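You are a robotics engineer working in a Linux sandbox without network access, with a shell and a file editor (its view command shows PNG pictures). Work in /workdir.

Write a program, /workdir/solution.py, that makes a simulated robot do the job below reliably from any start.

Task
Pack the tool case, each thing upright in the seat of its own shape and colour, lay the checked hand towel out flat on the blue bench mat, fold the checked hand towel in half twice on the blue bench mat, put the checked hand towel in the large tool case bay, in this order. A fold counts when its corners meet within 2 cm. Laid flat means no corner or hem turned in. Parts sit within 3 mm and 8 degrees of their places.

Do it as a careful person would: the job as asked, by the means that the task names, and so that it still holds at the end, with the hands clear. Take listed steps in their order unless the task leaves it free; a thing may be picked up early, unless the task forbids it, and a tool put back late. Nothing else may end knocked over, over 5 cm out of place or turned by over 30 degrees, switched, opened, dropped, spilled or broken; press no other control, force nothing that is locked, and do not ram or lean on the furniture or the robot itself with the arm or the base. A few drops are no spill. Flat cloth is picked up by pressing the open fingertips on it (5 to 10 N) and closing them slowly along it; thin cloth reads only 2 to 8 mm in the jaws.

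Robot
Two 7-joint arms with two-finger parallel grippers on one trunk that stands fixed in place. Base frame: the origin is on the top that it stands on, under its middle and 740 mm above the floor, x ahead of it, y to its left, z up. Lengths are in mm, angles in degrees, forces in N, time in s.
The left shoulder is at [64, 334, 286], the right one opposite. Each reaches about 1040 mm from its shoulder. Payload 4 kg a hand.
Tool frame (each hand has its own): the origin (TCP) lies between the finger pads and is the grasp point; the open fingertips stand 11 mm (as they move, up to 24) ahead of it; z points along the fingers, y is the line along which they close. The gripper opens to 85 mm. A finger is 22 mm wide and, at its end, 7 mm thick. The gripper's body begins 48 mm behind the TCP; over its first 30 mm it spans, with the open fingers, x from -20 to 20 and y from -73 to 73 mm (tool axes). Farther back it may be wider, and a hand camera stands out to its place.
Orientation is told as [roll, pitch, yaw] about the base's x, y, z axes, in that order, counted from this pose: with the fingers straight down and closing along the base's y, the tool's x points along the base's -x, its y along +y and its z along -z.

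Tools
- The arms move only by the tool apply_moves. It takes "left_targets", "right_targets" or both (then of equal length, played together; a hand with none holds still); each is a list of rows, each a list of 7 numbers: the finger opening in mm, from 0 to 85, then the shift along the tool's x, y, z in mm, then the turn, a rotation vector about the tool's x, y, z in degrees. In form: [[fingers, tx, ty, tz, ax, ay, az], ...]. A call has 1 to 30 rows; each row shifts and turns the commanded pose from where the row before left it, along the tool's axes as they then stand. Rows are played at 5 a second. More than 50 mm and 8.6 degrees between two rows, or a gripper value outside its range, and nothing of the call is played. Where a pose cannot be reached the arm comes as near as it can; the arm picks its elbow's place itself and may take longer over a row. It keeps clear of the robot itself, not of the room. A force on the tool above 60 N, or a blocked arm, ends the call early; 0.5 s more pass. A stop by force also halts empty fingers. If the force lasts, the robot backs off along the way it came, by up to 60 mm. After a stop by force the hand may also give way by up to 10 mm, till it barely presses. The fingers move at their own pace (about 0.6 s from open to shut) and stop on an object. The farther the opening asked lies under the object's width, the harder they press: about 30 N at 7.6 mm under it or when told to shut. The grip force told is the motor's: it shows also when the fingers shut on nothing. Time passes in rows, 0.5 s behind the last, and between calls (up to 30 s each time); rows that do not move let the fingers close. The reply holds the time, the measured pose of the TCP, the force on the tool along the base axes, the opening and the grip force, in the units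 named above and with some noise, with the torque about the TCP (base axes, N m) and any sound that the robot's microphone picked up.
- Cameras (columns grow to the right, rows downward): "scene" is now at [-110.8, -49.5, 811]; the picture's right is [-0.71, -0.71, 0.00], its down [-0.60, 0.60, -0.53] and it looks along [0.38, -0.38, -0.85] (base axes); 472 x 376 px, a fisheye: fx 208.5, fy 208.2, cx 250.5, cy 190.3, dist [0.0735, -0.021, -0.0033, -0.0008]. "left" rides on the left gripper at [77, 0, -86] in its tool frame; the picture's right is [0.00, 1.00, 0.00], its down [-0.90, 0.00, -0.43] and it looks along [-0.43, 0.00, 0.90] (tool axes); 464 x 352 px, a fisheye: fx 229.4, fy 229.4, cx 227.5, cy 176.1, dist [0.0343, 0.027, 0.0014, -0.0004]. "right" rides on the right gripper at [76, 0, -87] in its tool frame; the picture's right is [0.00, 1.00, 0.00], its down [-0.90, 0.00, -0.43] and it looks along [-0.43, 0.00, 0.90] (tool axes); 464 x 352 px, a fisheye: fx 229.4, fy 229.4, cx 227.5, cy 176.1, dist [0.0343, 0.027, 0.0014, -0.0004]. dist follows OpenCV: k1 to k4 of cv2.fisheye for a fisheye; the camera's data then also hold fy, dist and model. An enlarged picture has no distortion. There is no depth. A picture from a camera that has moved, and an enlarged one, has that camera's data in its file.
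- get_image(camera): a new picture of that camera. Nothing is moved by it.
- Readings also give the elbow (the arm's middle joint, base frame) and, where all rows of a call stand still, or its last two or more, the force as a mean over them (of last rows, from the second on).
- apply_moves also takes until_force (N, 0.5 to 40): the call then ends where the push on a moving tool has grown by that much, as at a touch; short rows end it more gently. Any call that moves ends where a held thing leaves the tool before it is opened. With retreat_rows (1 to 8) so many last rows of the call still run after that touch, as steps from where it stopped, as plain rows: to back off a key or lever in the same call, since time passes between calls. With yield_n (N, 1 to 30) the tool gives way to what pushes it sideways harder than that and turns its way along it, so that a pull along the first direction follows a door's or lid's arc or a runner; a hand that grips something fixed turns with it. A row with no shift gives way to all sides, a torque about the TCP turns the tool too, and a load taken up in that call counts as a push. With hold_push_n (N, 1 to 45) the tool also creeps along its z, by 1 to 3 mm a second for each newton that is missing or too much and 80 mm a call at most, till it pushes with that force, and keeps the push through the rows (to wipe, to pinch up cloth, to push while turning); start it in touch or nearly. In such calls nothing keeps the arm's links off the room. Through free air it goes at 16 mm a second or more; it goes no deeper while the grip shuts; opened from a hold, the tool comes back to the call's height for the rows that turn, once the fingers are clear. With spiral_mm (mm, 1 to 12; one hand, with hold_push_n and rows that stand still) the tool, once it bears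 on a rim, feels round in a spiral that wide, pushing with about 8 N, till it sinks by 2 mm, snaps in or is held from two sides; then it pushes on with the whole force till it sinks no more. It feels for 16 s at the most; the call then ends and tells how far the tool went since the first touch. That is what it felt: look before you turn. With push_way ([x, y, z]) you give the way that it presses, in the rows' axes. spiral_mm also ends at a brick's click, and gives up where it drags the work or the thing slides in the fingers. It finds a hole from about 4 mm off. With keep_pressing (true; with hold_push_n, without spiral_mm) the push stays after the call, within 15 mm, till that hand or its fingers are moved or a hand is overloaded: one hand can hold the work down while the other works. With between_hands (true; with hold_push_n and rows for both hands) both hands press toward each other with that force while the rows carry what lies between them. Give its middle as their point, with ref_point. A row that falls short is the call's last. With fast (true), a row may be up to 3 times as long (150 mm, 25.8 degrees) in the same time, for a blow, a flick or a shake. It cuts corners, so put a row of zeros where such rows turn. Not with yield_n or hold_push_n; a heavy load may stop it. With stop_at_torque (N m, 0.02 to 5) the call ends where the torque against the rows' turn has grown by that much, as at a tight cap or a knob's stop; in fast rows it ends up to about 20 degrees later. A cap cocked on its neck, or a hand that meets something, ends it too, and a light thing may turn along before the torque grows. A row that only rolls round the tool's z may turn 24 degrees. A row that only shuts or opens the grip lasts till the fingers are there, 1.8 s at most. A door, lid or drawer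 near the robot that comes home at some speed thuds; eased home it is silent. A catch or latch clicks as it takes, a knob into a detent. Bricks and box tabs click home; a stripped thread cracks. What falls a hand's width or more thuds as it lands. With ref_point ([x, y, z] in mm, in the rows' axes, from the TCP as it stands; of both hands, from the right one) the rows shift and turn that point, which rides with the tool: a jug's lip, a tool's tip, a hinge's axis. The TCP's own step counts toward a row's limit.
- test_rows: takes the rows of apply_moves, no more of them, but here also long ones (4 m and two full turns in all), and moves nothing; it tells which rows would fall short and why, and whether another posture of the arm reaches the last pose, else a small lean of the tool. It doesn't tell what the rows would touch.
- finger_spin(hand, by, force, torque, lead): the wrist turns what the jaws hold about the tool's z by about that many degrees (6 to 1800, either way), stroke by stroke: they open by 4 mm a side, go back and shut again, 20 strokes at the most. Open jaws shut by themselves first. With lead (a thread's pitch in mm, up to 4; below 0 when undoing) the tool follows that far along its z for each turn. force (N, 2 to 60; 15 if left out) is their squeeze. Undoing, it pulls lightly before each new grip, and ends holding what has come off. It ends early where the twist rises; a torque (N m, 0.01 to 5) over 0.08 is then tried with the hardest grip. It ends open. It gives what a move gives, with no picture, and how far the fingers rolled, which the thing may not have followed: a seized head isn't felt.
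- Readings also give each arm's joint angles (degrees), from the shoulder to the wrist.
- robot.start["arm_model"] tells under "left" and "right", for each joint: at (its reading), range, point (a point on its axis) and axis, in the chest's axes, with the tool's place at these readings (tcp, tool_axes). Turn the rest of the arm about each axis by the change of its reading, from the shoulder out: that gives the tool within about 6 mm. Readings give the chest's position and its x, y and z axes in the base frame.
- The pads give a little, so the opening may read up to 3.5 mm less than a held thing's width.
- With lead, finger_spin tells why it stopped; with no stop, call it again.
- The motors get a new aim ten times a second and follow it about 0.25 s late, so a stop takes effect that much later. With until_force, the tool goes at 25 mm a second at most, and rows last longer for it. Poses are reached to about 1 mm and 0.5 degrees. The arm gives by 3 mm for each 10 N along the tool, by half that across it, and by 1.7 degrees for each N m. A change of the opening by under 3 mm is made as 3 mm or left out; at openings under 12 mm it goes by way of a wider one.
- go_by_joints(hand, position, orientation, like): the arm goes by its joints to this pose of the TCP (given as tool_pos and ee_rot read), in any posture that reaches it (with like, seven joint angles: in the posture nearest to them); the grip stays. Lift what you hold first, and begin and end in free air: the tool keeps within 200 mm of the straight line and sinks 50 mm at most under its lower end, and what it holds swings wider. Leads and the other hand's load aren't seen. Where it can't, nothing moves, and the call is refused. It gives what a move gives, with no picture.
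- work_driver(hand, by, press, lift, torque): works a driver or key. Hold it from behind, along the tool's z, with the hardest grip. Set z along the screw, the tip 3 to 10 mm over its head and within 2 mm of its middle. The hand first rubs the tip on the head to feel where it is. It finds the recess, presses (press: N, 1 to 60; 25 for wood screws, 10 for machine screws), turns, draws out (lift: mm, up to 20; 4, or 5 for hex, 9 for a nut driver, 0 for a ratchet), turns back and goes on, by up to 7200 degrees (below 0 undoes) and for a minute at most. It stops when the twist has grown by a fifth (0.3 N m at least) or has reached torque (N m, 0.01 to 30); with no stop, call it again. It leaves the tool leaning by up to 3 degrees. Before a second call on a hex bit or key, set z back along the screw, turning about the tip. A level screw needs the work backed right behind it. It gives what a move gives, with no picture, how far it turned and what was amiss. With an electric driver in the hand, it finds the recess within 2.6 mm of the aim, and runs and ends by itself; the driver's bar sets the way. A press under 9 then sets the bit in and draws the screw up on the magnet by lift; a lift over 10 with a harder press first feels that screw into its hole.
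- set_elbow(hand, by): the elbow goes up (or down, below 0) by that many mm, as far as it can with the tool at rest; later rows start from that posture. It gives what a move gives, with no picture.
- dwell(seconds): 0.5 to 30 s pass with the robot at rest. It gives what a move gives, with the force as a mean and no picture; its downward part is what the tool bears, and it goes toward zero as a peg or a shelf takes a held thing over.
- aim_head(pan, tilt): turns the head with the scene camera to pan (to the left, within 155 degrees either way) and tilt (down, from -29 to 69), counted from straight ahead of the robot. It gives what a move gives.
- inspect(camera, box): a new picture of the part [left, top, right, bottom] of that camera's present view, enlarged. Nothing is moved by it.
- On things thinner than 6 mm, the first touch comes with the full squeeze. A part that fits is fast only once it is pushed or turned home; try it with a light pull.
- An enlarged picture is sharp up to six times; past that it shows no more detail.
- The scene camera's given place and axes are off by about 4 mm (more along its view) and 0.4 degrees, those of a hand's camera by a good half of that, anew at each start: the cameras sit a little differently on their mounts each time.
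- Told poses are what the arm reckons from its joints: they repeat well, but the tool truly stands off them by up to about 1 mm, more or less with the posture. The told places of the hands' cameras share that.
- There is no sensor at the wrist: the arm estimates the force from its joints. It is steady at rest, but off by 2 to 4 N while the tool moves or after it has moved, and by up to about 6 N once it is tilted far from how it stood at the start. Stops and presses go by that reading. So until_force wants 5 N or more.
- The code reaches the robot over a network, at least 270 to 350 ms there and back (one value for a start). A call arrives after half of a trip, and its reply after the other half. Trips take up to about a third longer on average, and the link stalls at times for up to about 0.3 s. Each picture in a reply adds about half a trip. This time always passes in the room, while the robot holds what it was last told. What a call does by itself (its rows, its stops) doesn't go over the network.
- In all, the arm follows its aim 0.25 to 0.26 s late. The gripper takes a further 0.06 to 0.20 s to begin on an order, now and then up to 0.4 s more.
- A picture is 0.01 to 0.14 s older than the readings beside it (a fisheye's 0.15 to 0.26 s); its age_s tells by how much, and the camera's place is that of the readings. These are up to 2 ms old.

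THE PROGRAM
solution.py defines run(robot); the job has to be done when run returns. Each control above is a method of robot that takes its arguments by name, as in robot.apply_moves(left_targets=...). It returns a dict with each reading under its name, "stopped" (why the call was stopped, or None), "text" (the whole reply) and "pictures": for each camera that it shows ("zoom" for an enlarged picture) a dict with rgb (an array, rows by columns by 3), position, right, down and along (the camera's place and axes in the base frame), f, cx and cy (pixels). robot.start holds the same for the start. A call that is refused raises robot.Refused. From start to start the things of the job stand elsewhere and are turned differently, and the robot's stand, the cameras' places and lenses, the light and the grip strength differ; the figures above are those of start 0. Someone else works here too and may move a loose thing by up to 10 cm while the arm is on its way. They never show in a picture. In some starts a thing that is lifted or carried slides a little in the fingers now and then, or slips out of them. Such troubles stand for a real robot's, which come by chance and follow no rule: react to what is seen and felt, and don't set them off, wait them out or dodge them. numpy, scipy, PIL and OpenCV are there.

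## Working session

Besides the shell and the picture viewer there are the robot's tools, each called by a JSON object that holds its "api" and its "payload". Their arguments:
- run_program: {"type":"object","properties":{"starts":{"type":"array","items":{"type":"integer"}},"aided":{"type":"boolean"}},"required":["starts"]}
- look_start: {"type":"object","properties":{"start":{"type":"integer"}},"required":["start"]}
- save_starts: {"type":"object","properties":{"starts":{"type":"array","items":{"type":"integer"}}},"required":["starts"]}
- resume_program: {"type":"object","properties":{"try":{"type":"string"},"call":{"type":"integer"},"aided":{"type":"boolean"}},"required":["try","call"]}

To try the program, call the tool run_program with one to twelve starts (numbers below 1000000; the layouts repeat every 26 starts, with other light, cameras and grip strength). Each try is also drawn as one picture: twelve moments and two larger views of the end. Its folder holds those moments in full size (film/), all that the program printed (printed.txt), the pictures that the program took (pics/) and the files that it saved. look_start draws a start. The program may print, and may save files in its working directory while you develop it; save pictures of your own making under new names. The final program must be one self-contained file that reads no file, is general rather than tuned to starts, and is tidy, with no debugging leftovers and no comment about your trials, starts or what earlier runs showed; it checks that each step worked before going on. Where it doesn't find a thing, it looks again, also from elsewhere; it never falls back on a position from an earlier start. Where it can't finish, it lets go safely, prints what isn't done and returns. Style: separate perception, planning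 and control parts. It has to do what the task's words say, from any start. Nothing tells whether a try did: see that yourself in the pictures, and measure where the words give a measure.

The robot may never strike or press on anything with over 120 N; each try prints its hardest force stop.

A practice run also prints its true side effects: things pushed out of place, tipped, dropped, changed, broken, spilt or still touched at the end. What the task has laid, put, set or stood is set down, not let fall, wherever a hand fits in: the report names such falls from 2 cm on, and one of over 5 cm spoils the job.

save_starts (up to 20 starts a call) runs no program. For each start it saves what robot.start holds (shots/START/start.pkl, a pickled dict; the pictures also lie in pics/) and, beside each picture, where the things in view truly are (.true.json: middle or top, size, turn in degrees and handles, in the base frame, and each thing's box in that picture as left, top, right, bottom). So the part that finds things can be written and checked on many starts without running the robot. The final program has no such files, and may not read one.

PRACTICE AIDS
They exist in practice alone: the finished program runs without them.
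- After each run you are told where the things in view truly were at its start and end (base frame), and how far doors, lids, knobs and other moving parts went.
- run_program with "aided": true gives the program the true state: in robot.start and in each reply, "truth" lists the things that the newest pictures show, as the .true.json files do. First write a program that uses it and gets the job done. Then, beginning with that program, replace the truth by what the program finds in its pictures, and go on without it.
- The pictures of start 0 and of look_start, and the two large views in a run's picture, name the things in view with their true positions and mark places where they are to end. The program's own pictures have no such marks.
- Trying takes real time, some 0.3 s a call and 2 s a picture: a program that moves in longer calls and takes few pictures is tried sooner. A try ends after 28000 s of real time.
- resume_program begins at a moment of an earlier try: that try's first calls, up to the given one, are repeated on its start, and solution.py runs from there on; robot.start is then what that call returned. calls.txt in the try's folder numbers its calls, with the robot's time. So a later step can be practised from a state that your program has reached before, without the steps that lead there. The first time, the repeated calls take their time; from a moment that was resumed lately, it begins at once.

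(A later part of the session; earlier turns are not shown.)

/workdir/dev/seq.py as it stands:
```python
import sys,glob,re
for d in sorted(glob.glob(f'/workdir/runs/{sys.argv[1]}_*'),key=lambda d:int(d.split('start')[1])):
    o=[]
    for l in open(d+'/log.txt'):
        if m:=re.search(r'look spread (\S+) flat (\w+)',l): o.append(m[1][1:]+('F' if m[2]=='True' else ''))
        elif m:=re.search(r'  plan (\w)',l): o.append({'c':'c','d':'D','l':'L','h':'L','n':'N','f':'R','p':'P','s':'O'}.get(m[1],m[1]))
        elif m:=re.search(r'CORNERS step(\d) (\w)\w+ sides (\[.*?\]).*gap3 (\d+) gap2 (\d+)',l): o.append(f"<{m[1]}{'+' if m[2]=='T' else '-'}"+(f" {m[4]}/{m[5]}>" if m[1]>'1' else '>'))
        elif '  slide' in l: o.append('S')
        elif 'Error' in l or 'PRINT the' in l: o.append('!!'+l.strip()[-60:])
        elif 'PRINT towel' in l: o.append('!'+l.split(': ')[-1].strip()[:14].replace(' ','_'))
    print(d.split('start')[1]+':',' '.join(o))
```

```bash
cd /workdir; python3 dev/seq.py 111; python3 dev/folds.py 111 2>&1 | grep -v flat | cut -c1-150
```

```text
0: .25 c .45 D .57 L .87 R .84 S .92 O .01F <1+> .52 <2+ 35/33> .27 <3+ 24/20> .25 <4- 40/38> <3- 40/38> P .49 L .50 L .59 L .61 L .87 S .01F <1+> .51 <2+ 23/13> .27 <3+ 34/33> .22 <4+ 29/27>
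2: .20 c .53 D .54 L .93 R .90 S .96 N .94 R .93 S .00 O .89 R .96 S .99 D .55 L .97 R .96 S .99F <1+> .51 <2+ 5/4> .26 <3+ 17/15> .23 <4+ 30/29>
3: .22 c .49 D .57 L .95 R .96 S .01F <1+> .52 <2+ 3/3> .26 <3+ 12/10> .22 <4+ 17/16> <3- 17/16> P .68 D .57 L .92 R .93 S .00F <1+> .51 <2+ 7/7> .30 <3- 24/24> <2- 24/24> P .64
6: .24 c .32 c .38 D .53 L .94 R .85 S .93 O .88 R .95 S .00F <1+> .51 <2+ 15/8> .29 <3- 48/48> <2- 48/48> P .50 L .61 L .97 S .01F <1+> .51 <2+ 22/22> .26 <3+ 25/25> .23 <4+ 28/27>
7: .26 c .51 D .56 L .89 R .94 S .98F <1+> .50 <2+ 3/3> .26 <3+ 13/13> .21 <4+ 13/12> <3- 13/12> P .48 c .50 c .42 D .58 L .92 R .89 S .98F <1+> .51 <2+ 6/6> .26 <3+ 12/12> .21 <4+ 35/35>
9: .21 c .61 D .57 L .84 R .86 S .99F <1+> .51 <2+ 3/3> .26 <3+ 16/14> .24 <4+ 25/25> <3- 25/25> P .57 D .62 L .98 R .90 S .94 O .88 R .95 S .01F <1+> .51 <2+ 16/2> .26 <3+ 27/17> .25 <4+ 22/16>
11: .22 c .27 c .39 L .53 c .44 D .52 L .90 R .92 S .98F <1+> .50 <2+ 9/7> .26 <3+ 22/20> .23 <4+ 30/30>
16: .22 c .47 D .57 L .95 R .96 N .97 R .94 S .94 O .88 R .95 S .02F <1+> .52 <2+ 18/5> .29 <3- 13/8> <2- 13/8> P .39 D .52 L .93 R .96
17: .26 c .51 D !the_fingers_ho .50 D .57 L .94 R .91 S .01F <1+> .51 <2+ 9/2> .26 <3+ 20/20> .22 <4+ 39/35> <3- 39/35> P .69 D .60 L .96 R .92 S .01F <1+> .52 <2+ 17/9> .29 <3- 54/54> <2- 54/54>
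18: .23 c .41 D .55 L .88 R .85 S .93 O .83 R .92 S .00F <1+> .51 <2+ 10/2> .26 <3+ 12/11> .23 <4+ 28/26>
19: .23 c !the_fingers_ho .23 c .42 c .44 L .72 L .94 N .97 R .92 S .00F <1+> .51 <2+ 8/7> .27 <3+ 45/45> .22 <4+ 65/65>
20: .28 c !the_fingers_ho .28 c !the_fingers_ho .29 c .53 D .55 L .96 R .94 S .00 N .99 R .92 S .92 O .88 R .93 D .58 L .99F <1+> .51 <2+ 20/8> .30 <3- 12/12> <2- 12/12>
0 c173  F1 T [397,141,396,138] w [2.8,2.5] top [225,44,18] [620,42,16] bottom-top [-1,-4,-14] [-2,33,-12] gap 35 z 24
0 c195   F2 T [206,149,196,137] w [2.8,4.5] gathered 24 22 top [425,60,23] next [2,-3,-17] [8,-1,-19] [-9,-12,-19] GAP 24 z 28
0 c212   BAY F [160,193,129,184] w [34.0,4.8] top [679,-36,25] next [22,-20,-15] [10,-36,-15] [5,-32,-19] GAP 40 z 41
0 c349  F1 T [400,140,395,136] w [2.5,2.8] top [231,50,23] [623,39,13] bottom-top [-8,-10,-19] [-4,1,-9] gap 23 z 23
0 c372   F2 T [203,144,200,136] w [3.2,3.5] gathered 26 20 top [433,58,18] next [3,1,-12] [-4,-7,-14] [-28,11,-14] GAP 33 z 19
0 c389   BAY T [133,178,134,182] w [34.5,4.8] top [692,-65,22] next [1,0,-12] [-7,2,-15] [16,18,-16] GAP 29 z 37
2 c342  F1 T [399,139,392,135] w [2.5,2.5] top [229,43,6] [625,45,9] bottom-top [-3,0,-1] [-4,0,-2] gap 5 z 13
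2 c364   F2 T [202,141,200,135] w [3.5,4.0] gathered 29 24 top [430,54,12] next [2,4,0] [-3,-1,-7] [-13,0,-8] GAP 17 z 20
2 c381   BAY T [131,200,134,177] w [33.5,5.2] top [693,-55,12] next [3,1,-1] [-1,1,-6] [19,22,-6] GAP 30 z 36
3 c152  F1 T [399,138,395,141] w [2.4,2.4] top [227,40,7] [624,41,6] bottom-top [1,0,-1] [3,0,-2] gap 3 z 13
3 c175   F2 T [202,140,200,139] w [3.5,4.5] gathered 28 24 top [432,57,11] next [-1,-6,0] [-3,-3,-6] [-8,-6,-7] GAP 12 z 18
3 c192   BAY T [146,180,131,166] w [34.4,6.4] top [701,-77,12] next [-8,2,0] [-13,7,-5] [-14,7,-6] GAP 17 z 46
3 c308  F1 T [399,139,394,139] w [2.4,2.4] top [228,39,6] [625,46,6] bottom-top [-1,4,0] [-1,-7,1] gap 7 z 16
3 c331   F2 F [194,175,218,137] w [4.8,2.4] gathered 29 10 top [432,64,5] next [34,72,1] [11,79,-1] [-5,-11,0] GAP 92 z 36
6 c226  F1 T [400,137,394,139] w [2.3,2.8] top [228,42,18] [624,48,17] bottom-top [8,-2,-13] [1,-5,-12] gap 15 z 18
6 c248   F2 F [197,163,225,137] w [3.9,2.3] gathered 27 8 top [434,71,18] next [36,60,-13] [-10,73,-14] [-4,-19,-14] GAP 92 z 35
6 c341  F1 T [394,138,394,138] w [2.8,2.8] top [230,44,9] [624,43,6] bottom-top [0,-4,0] [-17,14,-2] gap 22 z 17
6 c364   F2 T [200,142,201,135] w [3.7,3.9] gathered 29 26 top [436,58,12] next [-17,11,-4] [-5,-11,-7] [-10,-6,-8] GAP 25 z 20
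6 c381   BAY T [137,187,139,177] w [34.5,6.4] top [706,-64,17] next [14,17,-7] [-9,2,-9] [-3,4,-11] GAP 28 z 41
7 c151  F1 T [391,136,388,138] w [2.4,2.7] top [231,45,9] [625,40,5] bottom-top [1,-3,-1] [2,1,-1] gap 3 z 15
7 c174   F2 T [199,139,202,138] w [3.1,4.4] gathered 24 20 top [434,64,7] next [1,-11,-2] [-2,-3,-3] [-10,-8,-3] GAP 13 z 21
7 c191   BAY T [136,178,125,168] w [34.0,6.5] top [701,-77,9] next [-10,3,-1] [-9,5,-2] [-10,7,-3] GAP 13 z 44
7 c345  F1 T [397,137,393,139] w [2.7,2.7] top [229,42,5] [627,40,6] bottom-top [4,5,0] [-1,2,-1] gap 6 z 15
7 c368   F2 T [201,138,201,139] w [3.7,4.8] gathered 31 23 top [429,49,11] next [2,1,-2] [2,8,-7] [-5,-2,-7] GAP 12 z 21
7 c385   BAY T [131,188,130,164] w [34.0,7.5] top [697,-74,8] next [-3,2,-1] [29,15,-2] [7,29,4] GAP 35 z 40
9 c152  F1 T [398,138,390,138] w [2.9,2.9] top [227,44,5] [623,44,7] bottom-top [3,1,-1] [0,0,-1] gap 3 z 15
9 c175   F2 T [201,141,200,138] w [3.5,5.8] gathered 29 21 top [425,52,12] next [4,-1,0] [5,8,-1] [-2,-4,-7] GAP 15 z 24
9 c192   BAY T [134,193,134,184] w [33.6,4.5] top [684,-52,12] next [-1,-14,5] [14,-20,0] [5,-20,-5] GAP 24 z 32
9 c364  F1 T [400,136,392,136] w [1.9,2.6] top [226,47,15] [622,49,21] bottom-top [-1,-3,-11] [1,-2,-16] gap 16 z 25
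9 c386   F2 T [200,142,200,136] w [3.5,4.8] gathered 29 26 top [435,60,25] next [0,-2,-15] [-1,-4,-16] [-15,-8,-21] GAP 27 z 28
9 c403   BAY T [147,198,130,193] w [33.6,6.1] top [704,-66,27] next [-1,0,-14] [-11,4,-18] [5,5,-21] GAP 22 z 28
11 c214  F1 T [391,137,390,136] w [2.9,2.5] top [228,43,10] [622,41,16] bottom-top [6,2,-2] [5,1,-8] gap 9 z 16
11 c237   F2 T [205,142,200,137] w [4.0,5.1] gathered 26 22 top [434,58,23] next [11,4,-13] [9,7,-19] [-4,-8,-19] GAP 22 z 36
11 c254   BAY T [133,198,132,173] w [33.6,5.1] top [691,-41,22] next [5,-30,-5] [3,-26,-13] [-10,-21,-16] GAP 31 z 35
16 c255  F1 T [401,140,399,137] w [2.4,2.4] top [233,52,21] [626,49,12] bottom-top [-5,-2,-17] [-5,1,-8] gap 18 z 21
16 c278   F2 F [200,162,218,136] w [3.5,2.4] gathered 27 11 top [430,68,14] next [35,80,-9] [34,77,-10] [-8,-2,-10] GAP 93 z 40
17 c170  F1 T [396,139,394,138] w [2.8,2.8] top [229,45,13] [625,49,8] bottom-top [-1,0,-9] [-1,-2,-1] gap 9 z 16
17 c193   F2 T [202,141,202,139] w [2.8,4.4] gathered 25 23 top [432,65,10] next [0,-7,0] [1,6,-6] [-12,-9,-6] GAP 20 z 25
17 c210   BAY T [131,183,140,172] w [34.0,8.0] top [711,-69,22] next [-10,0,-1] [3,21,-15] [-14,33,-16] GAP 39 z 41
17 c325  F1 T [400,139,395,139] w [2.8,2.4] top [229,43,12] [618,54,18] bottom-top [0,5,-1] [7,-5,-14] gap 17 z 18
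17 c348   F2 F [196,177,210,138] w [2.0,3.2] gathered 30 29 top [418,51,20] next [11,-6,-16] [15,48,-16] [1,23,-15] GAP 54 z 32
18 c211  F1 T [395,138,386,139] w [2.4,3.2] top [227,43,18] [623,36,7] bottom-top [-1,-2,-10] [-2,0,-3] gap 10 z 18
18 c233   F2 T [203,141,199,138] w [4.1,4.8] gathered 27 27 top [434,59,10] next [1,0,-3] [0,-5,-6] [-8,-7,-6] GAP 12 z 18
18 c249   BAY T [134,193,137,170] w [34.0,5.2] top [690,-65,15] next [-2,3,-2] [4,-3,-9] [20,16,-9] GAP 27 z 34
19 c207  F1 T [395,139,395,138] w [2.9,2.9] top [224,41,7] [621,36,6] bottom-top [5,6,-3] [2,2,0] gap 8 z 14
19 c230   F2 T [212,143,199,142] w [1.6,2.3] gathered 28 24 top [430,53,4] next [17,10,2] [-7,11,0] [-25,-5,1] GAP 45 z 35
19 c247   BAY T [133,168,142,178] w [33.5,4.7] top [699,-68,8] next [3,-11,0] [-2,35,1] [-16,63,0] GAP 76 z 49
20 c324  F1 T [399,140,394,136] w [2.8,2.8] top [232,50,25] [623,41,7] bottom-top [-4,-7,-18] [-2,0,-3] gap 20 z 25
20 c347   F2 F [195,182,226,131] w [3.8,2.4] gathered 24 9 top [429,58,7] next [38,76,-3] [36,88,-3] [1,10,-3] GAP 95 z 33
```

```bash
cd /workdir; ls; wc -l src/*.py dev/*.py; cat dev/build.sh; ls tries 2>/dev/null | tail -5
```

```text
__pycache__
dev
old_src_095
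old_src_103
old_src_105
pics
runs
shots
solution.py
src
start0
view
   184 src/a_base.py
   192 src/b_see.py
   240 src/c_things.py
   166 src/d_towel_see.py
   176 src/e_plan.py
   249 src/f_towel_plan.py
   151 src/g_control.py
   307 src/h_pack.py
   214 src/i_towel.py
    45 src/j_fold.py
    44 src/k_towel_job.py
     7 dev/cv.py
     6 dev/ed.py
    17 dev/f1.py
    14 dev/f1b.py
    12 dev/flats.py
    26 dev/folds.py
    99 dev/harness.py
    22 dev/hems.py
     4 dev/hems2.py
    15 dev/hems3.py
    16 dev/lib.py
    15 dev/mont.py
     8 dev/oview.py
    11 dev/seq.py
    12 dev/sheet.py
    10 dev/t1.py
    10 dev/t10.py
    24 dev/t2.py
    15 dev/t3.py
     5 dev/t4.py
     5 dev/t5.py
    20 dev/t6.py
    17 dev/t7.py
    13 dev/t8.py
    16 dev/t9.py
     7 dev/t_.py
    47 dev/t_f2.py
    11 dev/t_stow.py
    19 dev/tail_flat.py
     4 dev/tail_pack.py
    29 dev/tail_towel.py
   224 dev/tail_x.py
    54 dev/towel_trace.py
    16 dev/tv.py
    20 dev/tw.py
    28 dev/util.py
   130 dev/x1.py
   195 dev/xfold.py
   101 dev/xlib.py
   126 dev/xm.py
  3398 total
#!/bin/bash
# build.sh [tail file]: dev build; build.sh final: clean build
cd /workdir
if [ "$1" = final ]; then cat src/*.py > solution.py; else cat src/*.py dev/harness.py dev/towel_trace.py $1 > solution.py; fi
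python3 -m py_compile solution.py
```

```bash
cd /workdir; cat src/a_base.py src/f_towel_plan.py
```

```text
"""Pack the tool case, then spread, fold and stow the checked hand towel.

All work is done in a bench frame that is found from the blue mat: it shares the
base frame's origin and z, and its first axis runs along the mat toward the case.
Lengths are in mm, angles in degrees, forces in N.
"""
from contextlib import suppress
from dataclasses import dataclass, replace
from functools import cached_property, lru_cache
from itertools import permutations

import cv2
import numpy as np
from scipy.ndimage import gaussian_filter1d, minimum_filter1d
from scipy.optimize import least_squares
from scipy.spatial.transform import Rotation


# =============================================================================
# The things of the job, and plain geometry
# =============================================================================

@dataclass(frozen=True)
class Kind:
    """A part: its footprint, its heights and how it and its seat look."""
    name: str
    length: float
    width: float
    body: float          # height of the body that the fingers can hold
    height: float        # height with knob, posts or prongs
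    coloured_from: float  # the part shows its own colour from this height up
    hue: float = None    # None for white and grey things
    spread: float = 13   # how far the hue strays with the light
    round: bool = False
    posts: bool = False  # gold posts on top


KINDS = (
    Kind("meter battery", 46, 26, 17, 17, 0, hue=268, spread=24),
    Kind("tape roll", 50, 50, 19, 19, 0, hue=230, round=True),
    Kind("flux tin", 38, 38, 22, 22, 16, hue=30, spread=14, round=True),
    Kind("fuse carton", 46, 26, 24, 24, 0, hue=128, spread=36),
    Kind("aerial splitter", 52, 30, 18, 28, 17, posts=True),
    Kind("solder reel", 28, 28, 30, 30, 28, hue=359, spread=16, round=True),
    Kind("signal finder", 82, 52, 28, 34, 0, hue=53, spread=15),
    Kind("power adaptor", 68, 40, 30, 46, 29),
)

MAT = Kind("bench mat", 456, 336, 3, 3, 0, hue=209)
CASE = Kind("tool case", 330, 250, 36, 36, 0)
CASE_FLOOR, CASE_WALL, BAY_LENGTH = 5.0, 5.0, 172.0
RIM_TOP, RIM_PLAY = 15.0, 1.5


def unit(angle):
    angle = np.radians(angle)
    return np.stack([np.cos(angle), np.sin(angle)], -1)


def heading(vector):
    return np.degrees(np.arctan2(vector[..., 1], vector[..., 0]))


def wrap(angle, period=360.0):
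    return (angle + period / 2) % period - period / 2


def turned(points, angle):
    """Points in the plane, turned about the origin; both arguments broadcast."""
    c, s = np.cos(np.radians(angle)), np.sin(np.radians(angle))
    x, y = points[..., 0], points[..., 1]
    return np.stack([c * x - s * y, s * x + c * y], -1)


def norm(vectors):
    return np.linalg.norm(vectors, axis=-1)


def at_height(points, z):
    points = np.asarray(points, float)
    return np.concatenate([points, np.broadcast_to(z, points.shape[:-1])[..., None]], -1)


def about_z(angle):
    return Rotation.from_euler("z", angle, degrees=True).as_matrix()


@dataclass(eq=False)
class Placed:
    """Where a part or its seat is: middle, direction of its length, height of its foot."""
    kind: Kind
    at: np.ndarray
    yaw: float = 0.0
    foot: float = 0.0
    score: float = 0.0

    def outward(self, points):
        """From the thing's own axes to the bench's."""
        return self.at + turned(np.asarray(points, float), self.yaw)

    def inward(self, points):
        return turned(points - self.at, -self.yaw)

    def beyond(self, points):
        """How far points in the plane lie outside the footprint; below 0 inside."""
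        local = self.inward(points)
        if self.kind.round:
            return norm(local) - self.kind.length / 2
        over = np.abs(local) - np.array([self.kind.length, self.kind.width]) / 2
        return norm(np.maximum(over, 0)) + np.minimum(over.max(-1), 0)


def outline(kind, count=64):
    """Points round a part's footprint, with their outward normals."""
    if kind.round:
        normals = unit(np.arange(count) * 360.0 / count)
        return normals * kind.length / 2, normals
    half = np.array([kind.length, kind.width]) / 2
    points, normals = [], []
    for axis in (0, 1):
        share = half[1 - axis] / half.sum()
        along = np.linspace(-1, 1, max(4, round(count * share / 2))) * (half[1 - axis] - 3)
        for sign in (-1, 1):
            normal = np.eye(2)[axis] * sign
            points.append(normal * half + np.outer(along, np.eye(2)[1 - axis]))
            normals.append(np.tile(normal, (len(along), 1)))
    return np.vstack(points), np.vstack(normals)


@dataclass(frozen=True, eq=False)
class Pose:
    """A hand's pose and opening.

    psi is the way that the hand's camera looks; it is not wrapped, so it also tells how
    far the wrist is wound. lean is the way and the angle of the fingers off straight down.
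    """
    at: np.ndarray
    psi: float
    lean: np.ndarray = (0.0, 0.0)
    grip: float = 85.0

    @staticmethod
    def of(vector):
        return Pose(vector[:3], vector[3], vector[4:6], vector[6])

    @staticmethod
    def by_tips(point, z, psi, lean=(0.0, 0.0), grip=0.0):
        """The pose that has the middle of the fingertips over a point, at this height."""
        return Pose(at_height(point, z), psi, np.array(lean, float), grip).backed(tip_reach(grip))

    def tips(self):
        return self.backed(-tip_reach(self.grip)).at

    def vector(self):
        return np.array([*self.at, self.psi, *self.lean, self.grip], float)

    def axes(self):
        tilt = Rotation.from_rotvec([self.lean[1], -self.lean[0], 0], degrees=True).as_matrix()
        return tilt @ about_z(self.psi) @ FINGERS_DOWN

    def but(self, z=None, **changes):
        pose = replace(self, **changes)
        return pose if z is None else replace(pose, at=at_height(pose.at[:2], z))

    def shifted(self, x=0.0, y=0.0, z=0.0):
        return self.but(at=np.add(self.at, [x, y, z]))

    def backed(self, distance):
        return self.but(at=self.at - distance * self.axes()[:, 2])

    def carried(self, source, target, turn):
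        """The pose that takes what is held from one foot point to another, upright."""
        return self.but(at=target + about_z(turn) @ (self.at - source), psi=self.psi + turn,
                        lean=turned(np.asarray(self.lean, float), turn))


HANDS = ("left", "right")
FINGERS_DOWN = np.diag([-1.0, 1.0, -1.0])
HAND_CAMERA = np.array([75.7, 0.0, -86.2])


def tip_reach(opening):
    """How far the fingertips stand ahead of the TCP: they swing forward as they close."""
    return 11 + 0.93 * (np.sqrt(57.15 ** 2 - (opening / 2 - 5) ** 2) - 43.1)


# =============================================================================
# Planning: where to pinch the towel, and how to lay it
# =============================================================================

PINCH_OPENING, PINCH_DEPTH = 40.0, 15.5
FLAT_OFFSET = 14.0  # from the mat's middle, away from the right arm, so that the left one reaches the near hem


@dataclass(eq=False)
class Pinch:
    """A place to gather the cloth, the way that the gathered ridge runs, and the tip that it goes by."""
    at: np.ndarray
    ridge: float
    tip: Tip = None
    opening: float = PINCH_OPENING


@dataclass(eq=False)
class Hold:
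    """One or two pinches to hang the towel from; body is the way in which it lies from them."""
    name: str
    pinches: list
    body: np.ndarray
    worth: float


PINCH_PLACES = ((20.0, PINCH_DEPTH), (26.0, 30.0), (40.0, PINCH_DEPTH), (45.0, 32.0))


def corner_pinch(cloth, tip, attempt):
    """A pinch beside a corner, or across it where it is folded to a narrow point."""
    if tip.angle < 62:
        return Pinch(tip.at + (25 + 12 * (attempt % 3)) * tip.inward, heading(tip.inward), tip)
    along = tip.sides[np.argmax(tip.hems)]
    return hem_pinch(cloth, tip, along, turned(along, 90) * np.sign(tip.inward @ turned(along, 90)), attempt)


def hem_pinch(cloth, tip, along, body, attempt, beyond=0.0):
    """A pinch on a hem near a tip: at first with the outer finger just off the cloth, then at other places."""
    inset, depth = PINCH_PLACES[attempt % len(PINCH_PLACES)]
    depths = np.arange(-25.0, 30.0)
    line = tip.at + (inset + beyond) * along + np.outer(depths, body)
    on = cloth.covers(line)
    return Pinch(line[np.argmax(on) if on.any() else 25] + depth * body, heading(along), tip)


def holds(cloth, mat, missed=(), done=()):
    """The ways to pick the towel up that should open it further, the most promising first.

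    missed lists the places at which pinches have come to nothing, done the names of the holds made so far.
    A hold that has been made lately is worth less. Laying the towel over on its other face opens a tucked hem.
    """
    def misses(*tips):
        return sum(norm(tip.at - place) < 30 for tip in tips for place in missed)

    def lately(name):
        return list(done[-6:]).count(name)

    def repeats(name):
        return next((count for count, other in enumerate(reversed(done)) if other != name), len(done))

    found = []
    for a, b in cloth.long_sides(0.80):
        way, turned_in = unit(heading(b.at - a.at)), [cloth.turned_in(tip.at) for tip in (a, b)]
        pinches = [hem_pinch(cloth, tip, sign * way, turned(way, 90), misses(tip), 1.4 * max(0.0, missing - 8))
                   for tip, sign, missing in zip((a, b), (1, -1), turned_in)]
        worth = cloth.neatness(a, b) - misses(a, b) - 0.35 * sum("side" in name for name in done[-9:])
        if way[0] > 0:
            found.append(Hold("near side", pinches, turned(way, 90), worth + 4.5 - 1.5 * lately("near side")))
        else:
            found.append(Hold("far side", pinches, turned(way, 90), worth + 6 - 2.5 * repeats("far side")))
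            found.append(Hold("side, over", pinches, turned(way, -90), worth + 4.8 - 1.5 * lately("side, over")))
    for a, b in permutations(cloth.tips, 2):
        gap, way = norm(b.at - a.at), unit(heading(b.at - a.at))
        side = np.argmax(a.sides @ way)
        body = turned(way, 90) * np.sign(a.sides[1 - side] @ turned(way, 90))
        if -65 < gap - TOWEL_LENGTH < 18 and a.sides[side] @ way > 0.85 and cloth.spread < 0.88:
            pinches = [hem_pinch(cloth, tip, sign * way, body, misses(tip) + lately("hem") // 3)
                       for tip, sign in ((a, 1), (b, -1))]
            on_top = ramp(cloth.hem_between(a.at, b.at, body), 0.4, 0.92)
            worth = 4 * on_top + 0.5 * a.sure + 0.2 * b.sure + 0.4 * ramp(b.angle, 118, 95) - abs(gap - 385) / 100
            found.append(Hold("hem", pinches, body, worth - misses(a, b) - 0.6 * repeats("hem") - 0.3 * lately("hem")))
        if gap > TOWEL_LENGTH + 15 and way[0] > 0:
            pinches = [corner_pinch(cloth, tip, misses(tip) + lately("diagonal") // 2) for tip in (a, b)]
            worth = 1.5 + ramp(gap, TOWEL_LENGTH, TOWEL_DIAGONAL) + (a.sure + b.sure) / 4
            worth -= 0.5 * misses(a, b) + 0.3 * (repeats("diagonal") + lately("diagonal"))
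            found.append(Hold("diagonal", pinches, turned(way, -90), worth))
    for tip in cloth.tips:
        worth = tip.sure + norm(tip.at - cloth.middle) / 500 + 0.2 * ramp(tip.angle, 120, 70) - 0.3 * misses(tip)
        held_last = repeats("corner") and tip.at[0] < cloth.outline[:, 0].min() + 40
        pinch = corner_pinch(cloth, tip, misses(tip) + repeats("corner") // 2)
        found.append(Hold("corner", [pinch], tip.inward, worth - 0.6 * held_last))
    found += [Hold("heap", [Pinch(cloth.middle, ridge, opening=60.0)], ALONG, -1.0) for ridge in (0, 90)]
    return sorted(found, key=lambda hold: -hold.worth)


def peelings(cloth, loose):
    """Holds on the top layer alone of a towel that is folded amiss; loose tells the ways to its free corners."""
    corners = [cloth.outline[np.argmax(cloth.outline @ way)] for way in loose]
    body = -unit(heading(np.sum(loose, 0)))
    return [Hold("peel", [Pinch(corner - inset * np.array(way), 0.0) for corner, way in zip(corners, loose)], body, 9.0)
            for inset in (28.0, 45.0)]


@dataclass(eq=False)
class Laying:
    """Hanging cloth is let down along a slope, so that it trails flat behind the hands.

    drag is how far its free end is drawn along, brush how far it is first brushed along on a gentler
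    slope, lead how far the wrists then lean ahead, and low how high the fingertips stay at the end.
    """
    trailing: np.ndarray
    hang: float
    drag: float
    brush: float = 0.0
    lead: float = 0.0
    low: float = 4.0
    clear: float = 25.0

    def path(self, start, end):
        """Three poses up from a pinch, till the cloth hangs free, and five down to the end."""
        def before_end(distance, height, lead=0.0):
            point = end.tips()
            return Pose.by_tips(point[:2] + distance * self.trailing, point[2] + height, end.psi,
                                end.lean + lead * self.trailing)

        start, touch = start.but(grip=0), self.hang + self.drag
        top = before_end(touch + 20, self.hang + self.clear)
        return [start.shifted(z=20), start.but(at=(start.at + top.at) / 2).but(z=0.85 * top.at[2] - 20), top,
                before_end(touch + 20, self.hang + 0.4 * self.clear), before_end(touch, self.hang),
                before_end(touch - self.brush, self.hang - self.brush / 4, self.lead / 2),
                before_end(18, 16 + self.low, self.lead), before_end(0, self.low, self.lead)]


def spreading(hold, mat):
    """Where a hold's pinches are set down, and how.

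    Beside the right arm there is no room to begin, so what trails toward it ends beyond the mat.
    """
    if len(hold.pinches) == 1:
        return [mat.outward([-230, 32])], Laying(unit(12.0), TOWEL_DIAGONAL, 90.0)
    span = hold.pinches[1].at - hold.pinches[0].at
    if hold.name == "diagonal":
        row, laying = 258, Laying(-ACROSS, 238.0, 25.0)
    elif hold.body @ turned(span, 90) > 0:
        row, laying = FLAT_OFFSET - TOWEL_WIDTH / 2 + 24, Laying(ACROSS, TOWEL_WIDTH - 14, 68.0, low=10.0)
    else:
        row, laying = 285, Laying(-ACROSS, TOWEL_WIDTH - 14, 35.0, low=10.0)
    return [mat.outward([side * norm(span) / 2, row]) for side in (-1, 1)], laying


def sliding(cloth, mat):
    """Where the hands press beside the near hem, and where to, to draw a spread towel onto the mat; or None."""
    for a, b in cloth.long_sides(0.84):
        yaw, slides = heading(b.at - a.at), {}
        for hand, tip, side in zip(HANDS, (a, b), (-1, 1)):
            inset = np.array([-side * 36.0, 20.0])
            corner = [side * norm(b.at - a.at) / 2, FLAT_OFFSET - TOWEL_WIDTH / 2]
            slides[hand] = (tip.at + turned(inset, yaw), mat.outward(corner + inset))
        draw = min((start - end)[1] for start, end in slides.values())
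        if abs(yaw) < 20 and draw > 30 and max(cloth.turned_in(tip.at) for tip in (a, b)) < 14:
            return slides
    return None


@dataclass(eq=False)
class EdgeHold:
    """A place on an edge of the cloth, and how a hand stands to it: the fingers' middle is depth inside."""
    edge: np.ndarray
    inward: np.ndarray
    depth: float
    psi: float
    opening: float
    lean: np.ndarray = (0.0, 0.0)

    def pose(self):
        dip = 11 * np.sin(np.radians(norm(np.array(self.lean))))
        return Pose.by_tips(self.edge + self.depth * self.inward, MAT.height + 2 + dip, self.psi, self.lean, self.opening)


def first_fold(cloth):
    """The towel is lifted by the middles of its short edges, so that its halves hang side by side."""
    corners = cloth.corners(ALONG)
    left, right = (corners[ends].mean(0) for ends in ([0, 3], [1, 2]))
    way = unit(heading(right - left))
    return {"left": EdgeHold(left, way, 10.0, heading(way) + 180, PINCH_OPENING),
            "right": EdgeHold(right, -way, 12.0, heading(way) + 180, PINCH_OPENING)}


def first_laying(holds, mat):
    """The strip is laid with its fold on the far side."""
    half = norm(holds["right"].pose().at - holds["left"].pose().at) / 2
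    ends = {hand: Pose.by_tips(mat.outward([side * half, 118]), MAT.height, 180.0) for hand, side in zip(HANDS, (-1, 1))}
    return ends, Laying(-ACROSS, (TOWEL_WIDTH - PINCH_OPENING) / 2, 60.0, 65.0, 30.0, 8.0)


def second_fold(cloth):
    """The strip is lifted by the middle of its hems; spine_hold tells the left hand's place."""
    corners = cloth.corners(ALONG)
    way = unit(heading(corners[1] - corners[0] + corners[2] - corners[3]))
    inward, middle = turned(way, 90), corners.mean(0)
    edge = middle + inward * ((corners[:2].mean(0) - middle) @ inward)
    return EdgeHold(edge, inward, 15.0, heading(way) + 270, PINCH_OPENING)


def spine_hold(hems):
    """The hold across the strip from its hems. The left wrist leans away, to leave the right hand room."""
    return replace(hems, depth=TOWEL_WIDTH / 2 - 14, lean=-30 * hems.inward)


def second_laying(apart, mat):
    """The packet is laid with its closed end toward the left arm."""
    left = mat.outward([-175, 130])
    ends = {"left": Pose.by_tips(left, MAT.height + 5, 270.0, -30 * ACROSS),
            "right": Pose.by_tips(left - apart * ACROSS, MAT.height, 270.0)}
    return ends, Laying(ALONG, (TOWEL_LENGTH - PINCH_OPENING) / 2, 55.0, 60.0, 30.0, 9.0, 28.0)


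STOW = dict(push=24.0, grip=25.0, off=5.0, early=0, inset=56.0, opening=85.0, back=62.0, lead=0.0, low=12.0)


def packet_hold(cloth):
    """A deep hold on the closed end of the folded towel, with the outer finger just off it."""
    corners = cloth.corners(ALONG)
    inward = unit(heading(corners[1] - corners[0]))
    return EdgeHold(corners[0] + STOW["inset"] * turned(inward, 90), inward, STOW["opening"] / 2 - STOW["off"],
                    heading(inward) + 270, STOW["opening"], 4 * inward)


def into_bay(start, inward, case):
    """The way up and round to the bay, and the way down; the packet's open end is drawn in over the wall."""
    along = unit(wrap(case.body.yaw, 180))
    way, hang, back = turned(along, 90), 160.0, STOW["back"]
    middle = case.bay_middle() - (TOWEL_WIDTH / 4 - STOW["inset"]) * along

    def at_bay(distance, z, lean):
        return Pose.by_tips(middle + distance * way, z, heading(along) + 180, lean * way)

    def lifted(distance, z):
        return Pose.by_tips(start.tips()[:2] + distance * inward, z, start.psi)

    return ([lifted(0, 25), lifted(50, 0.75 * hang), lifted(140, hang + 50),
             at_bay(-146, hang + 80, back / 2).shifted(*(-80 * along)), at_bay(-216, hang + 60, back),
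             at_bay(-211, hang + 28, back)],
            [at_bay(-116, hang + 4, back), at_bay(-36, 80, 0.6 * back), at_bay(26, 28, max(0, -STOW["lead"])),
             at_bay(54, CASE_FLOOR + STOW["low"], -STOW["lead"])] if not STOW["early"] else
            [at_bay(-116, hang + 4, back), at_bay(-4, 70, back), at_bay(22, 38, 25), at_bay(44, CASE_FLOOR + STOW["low"], 0)])
```

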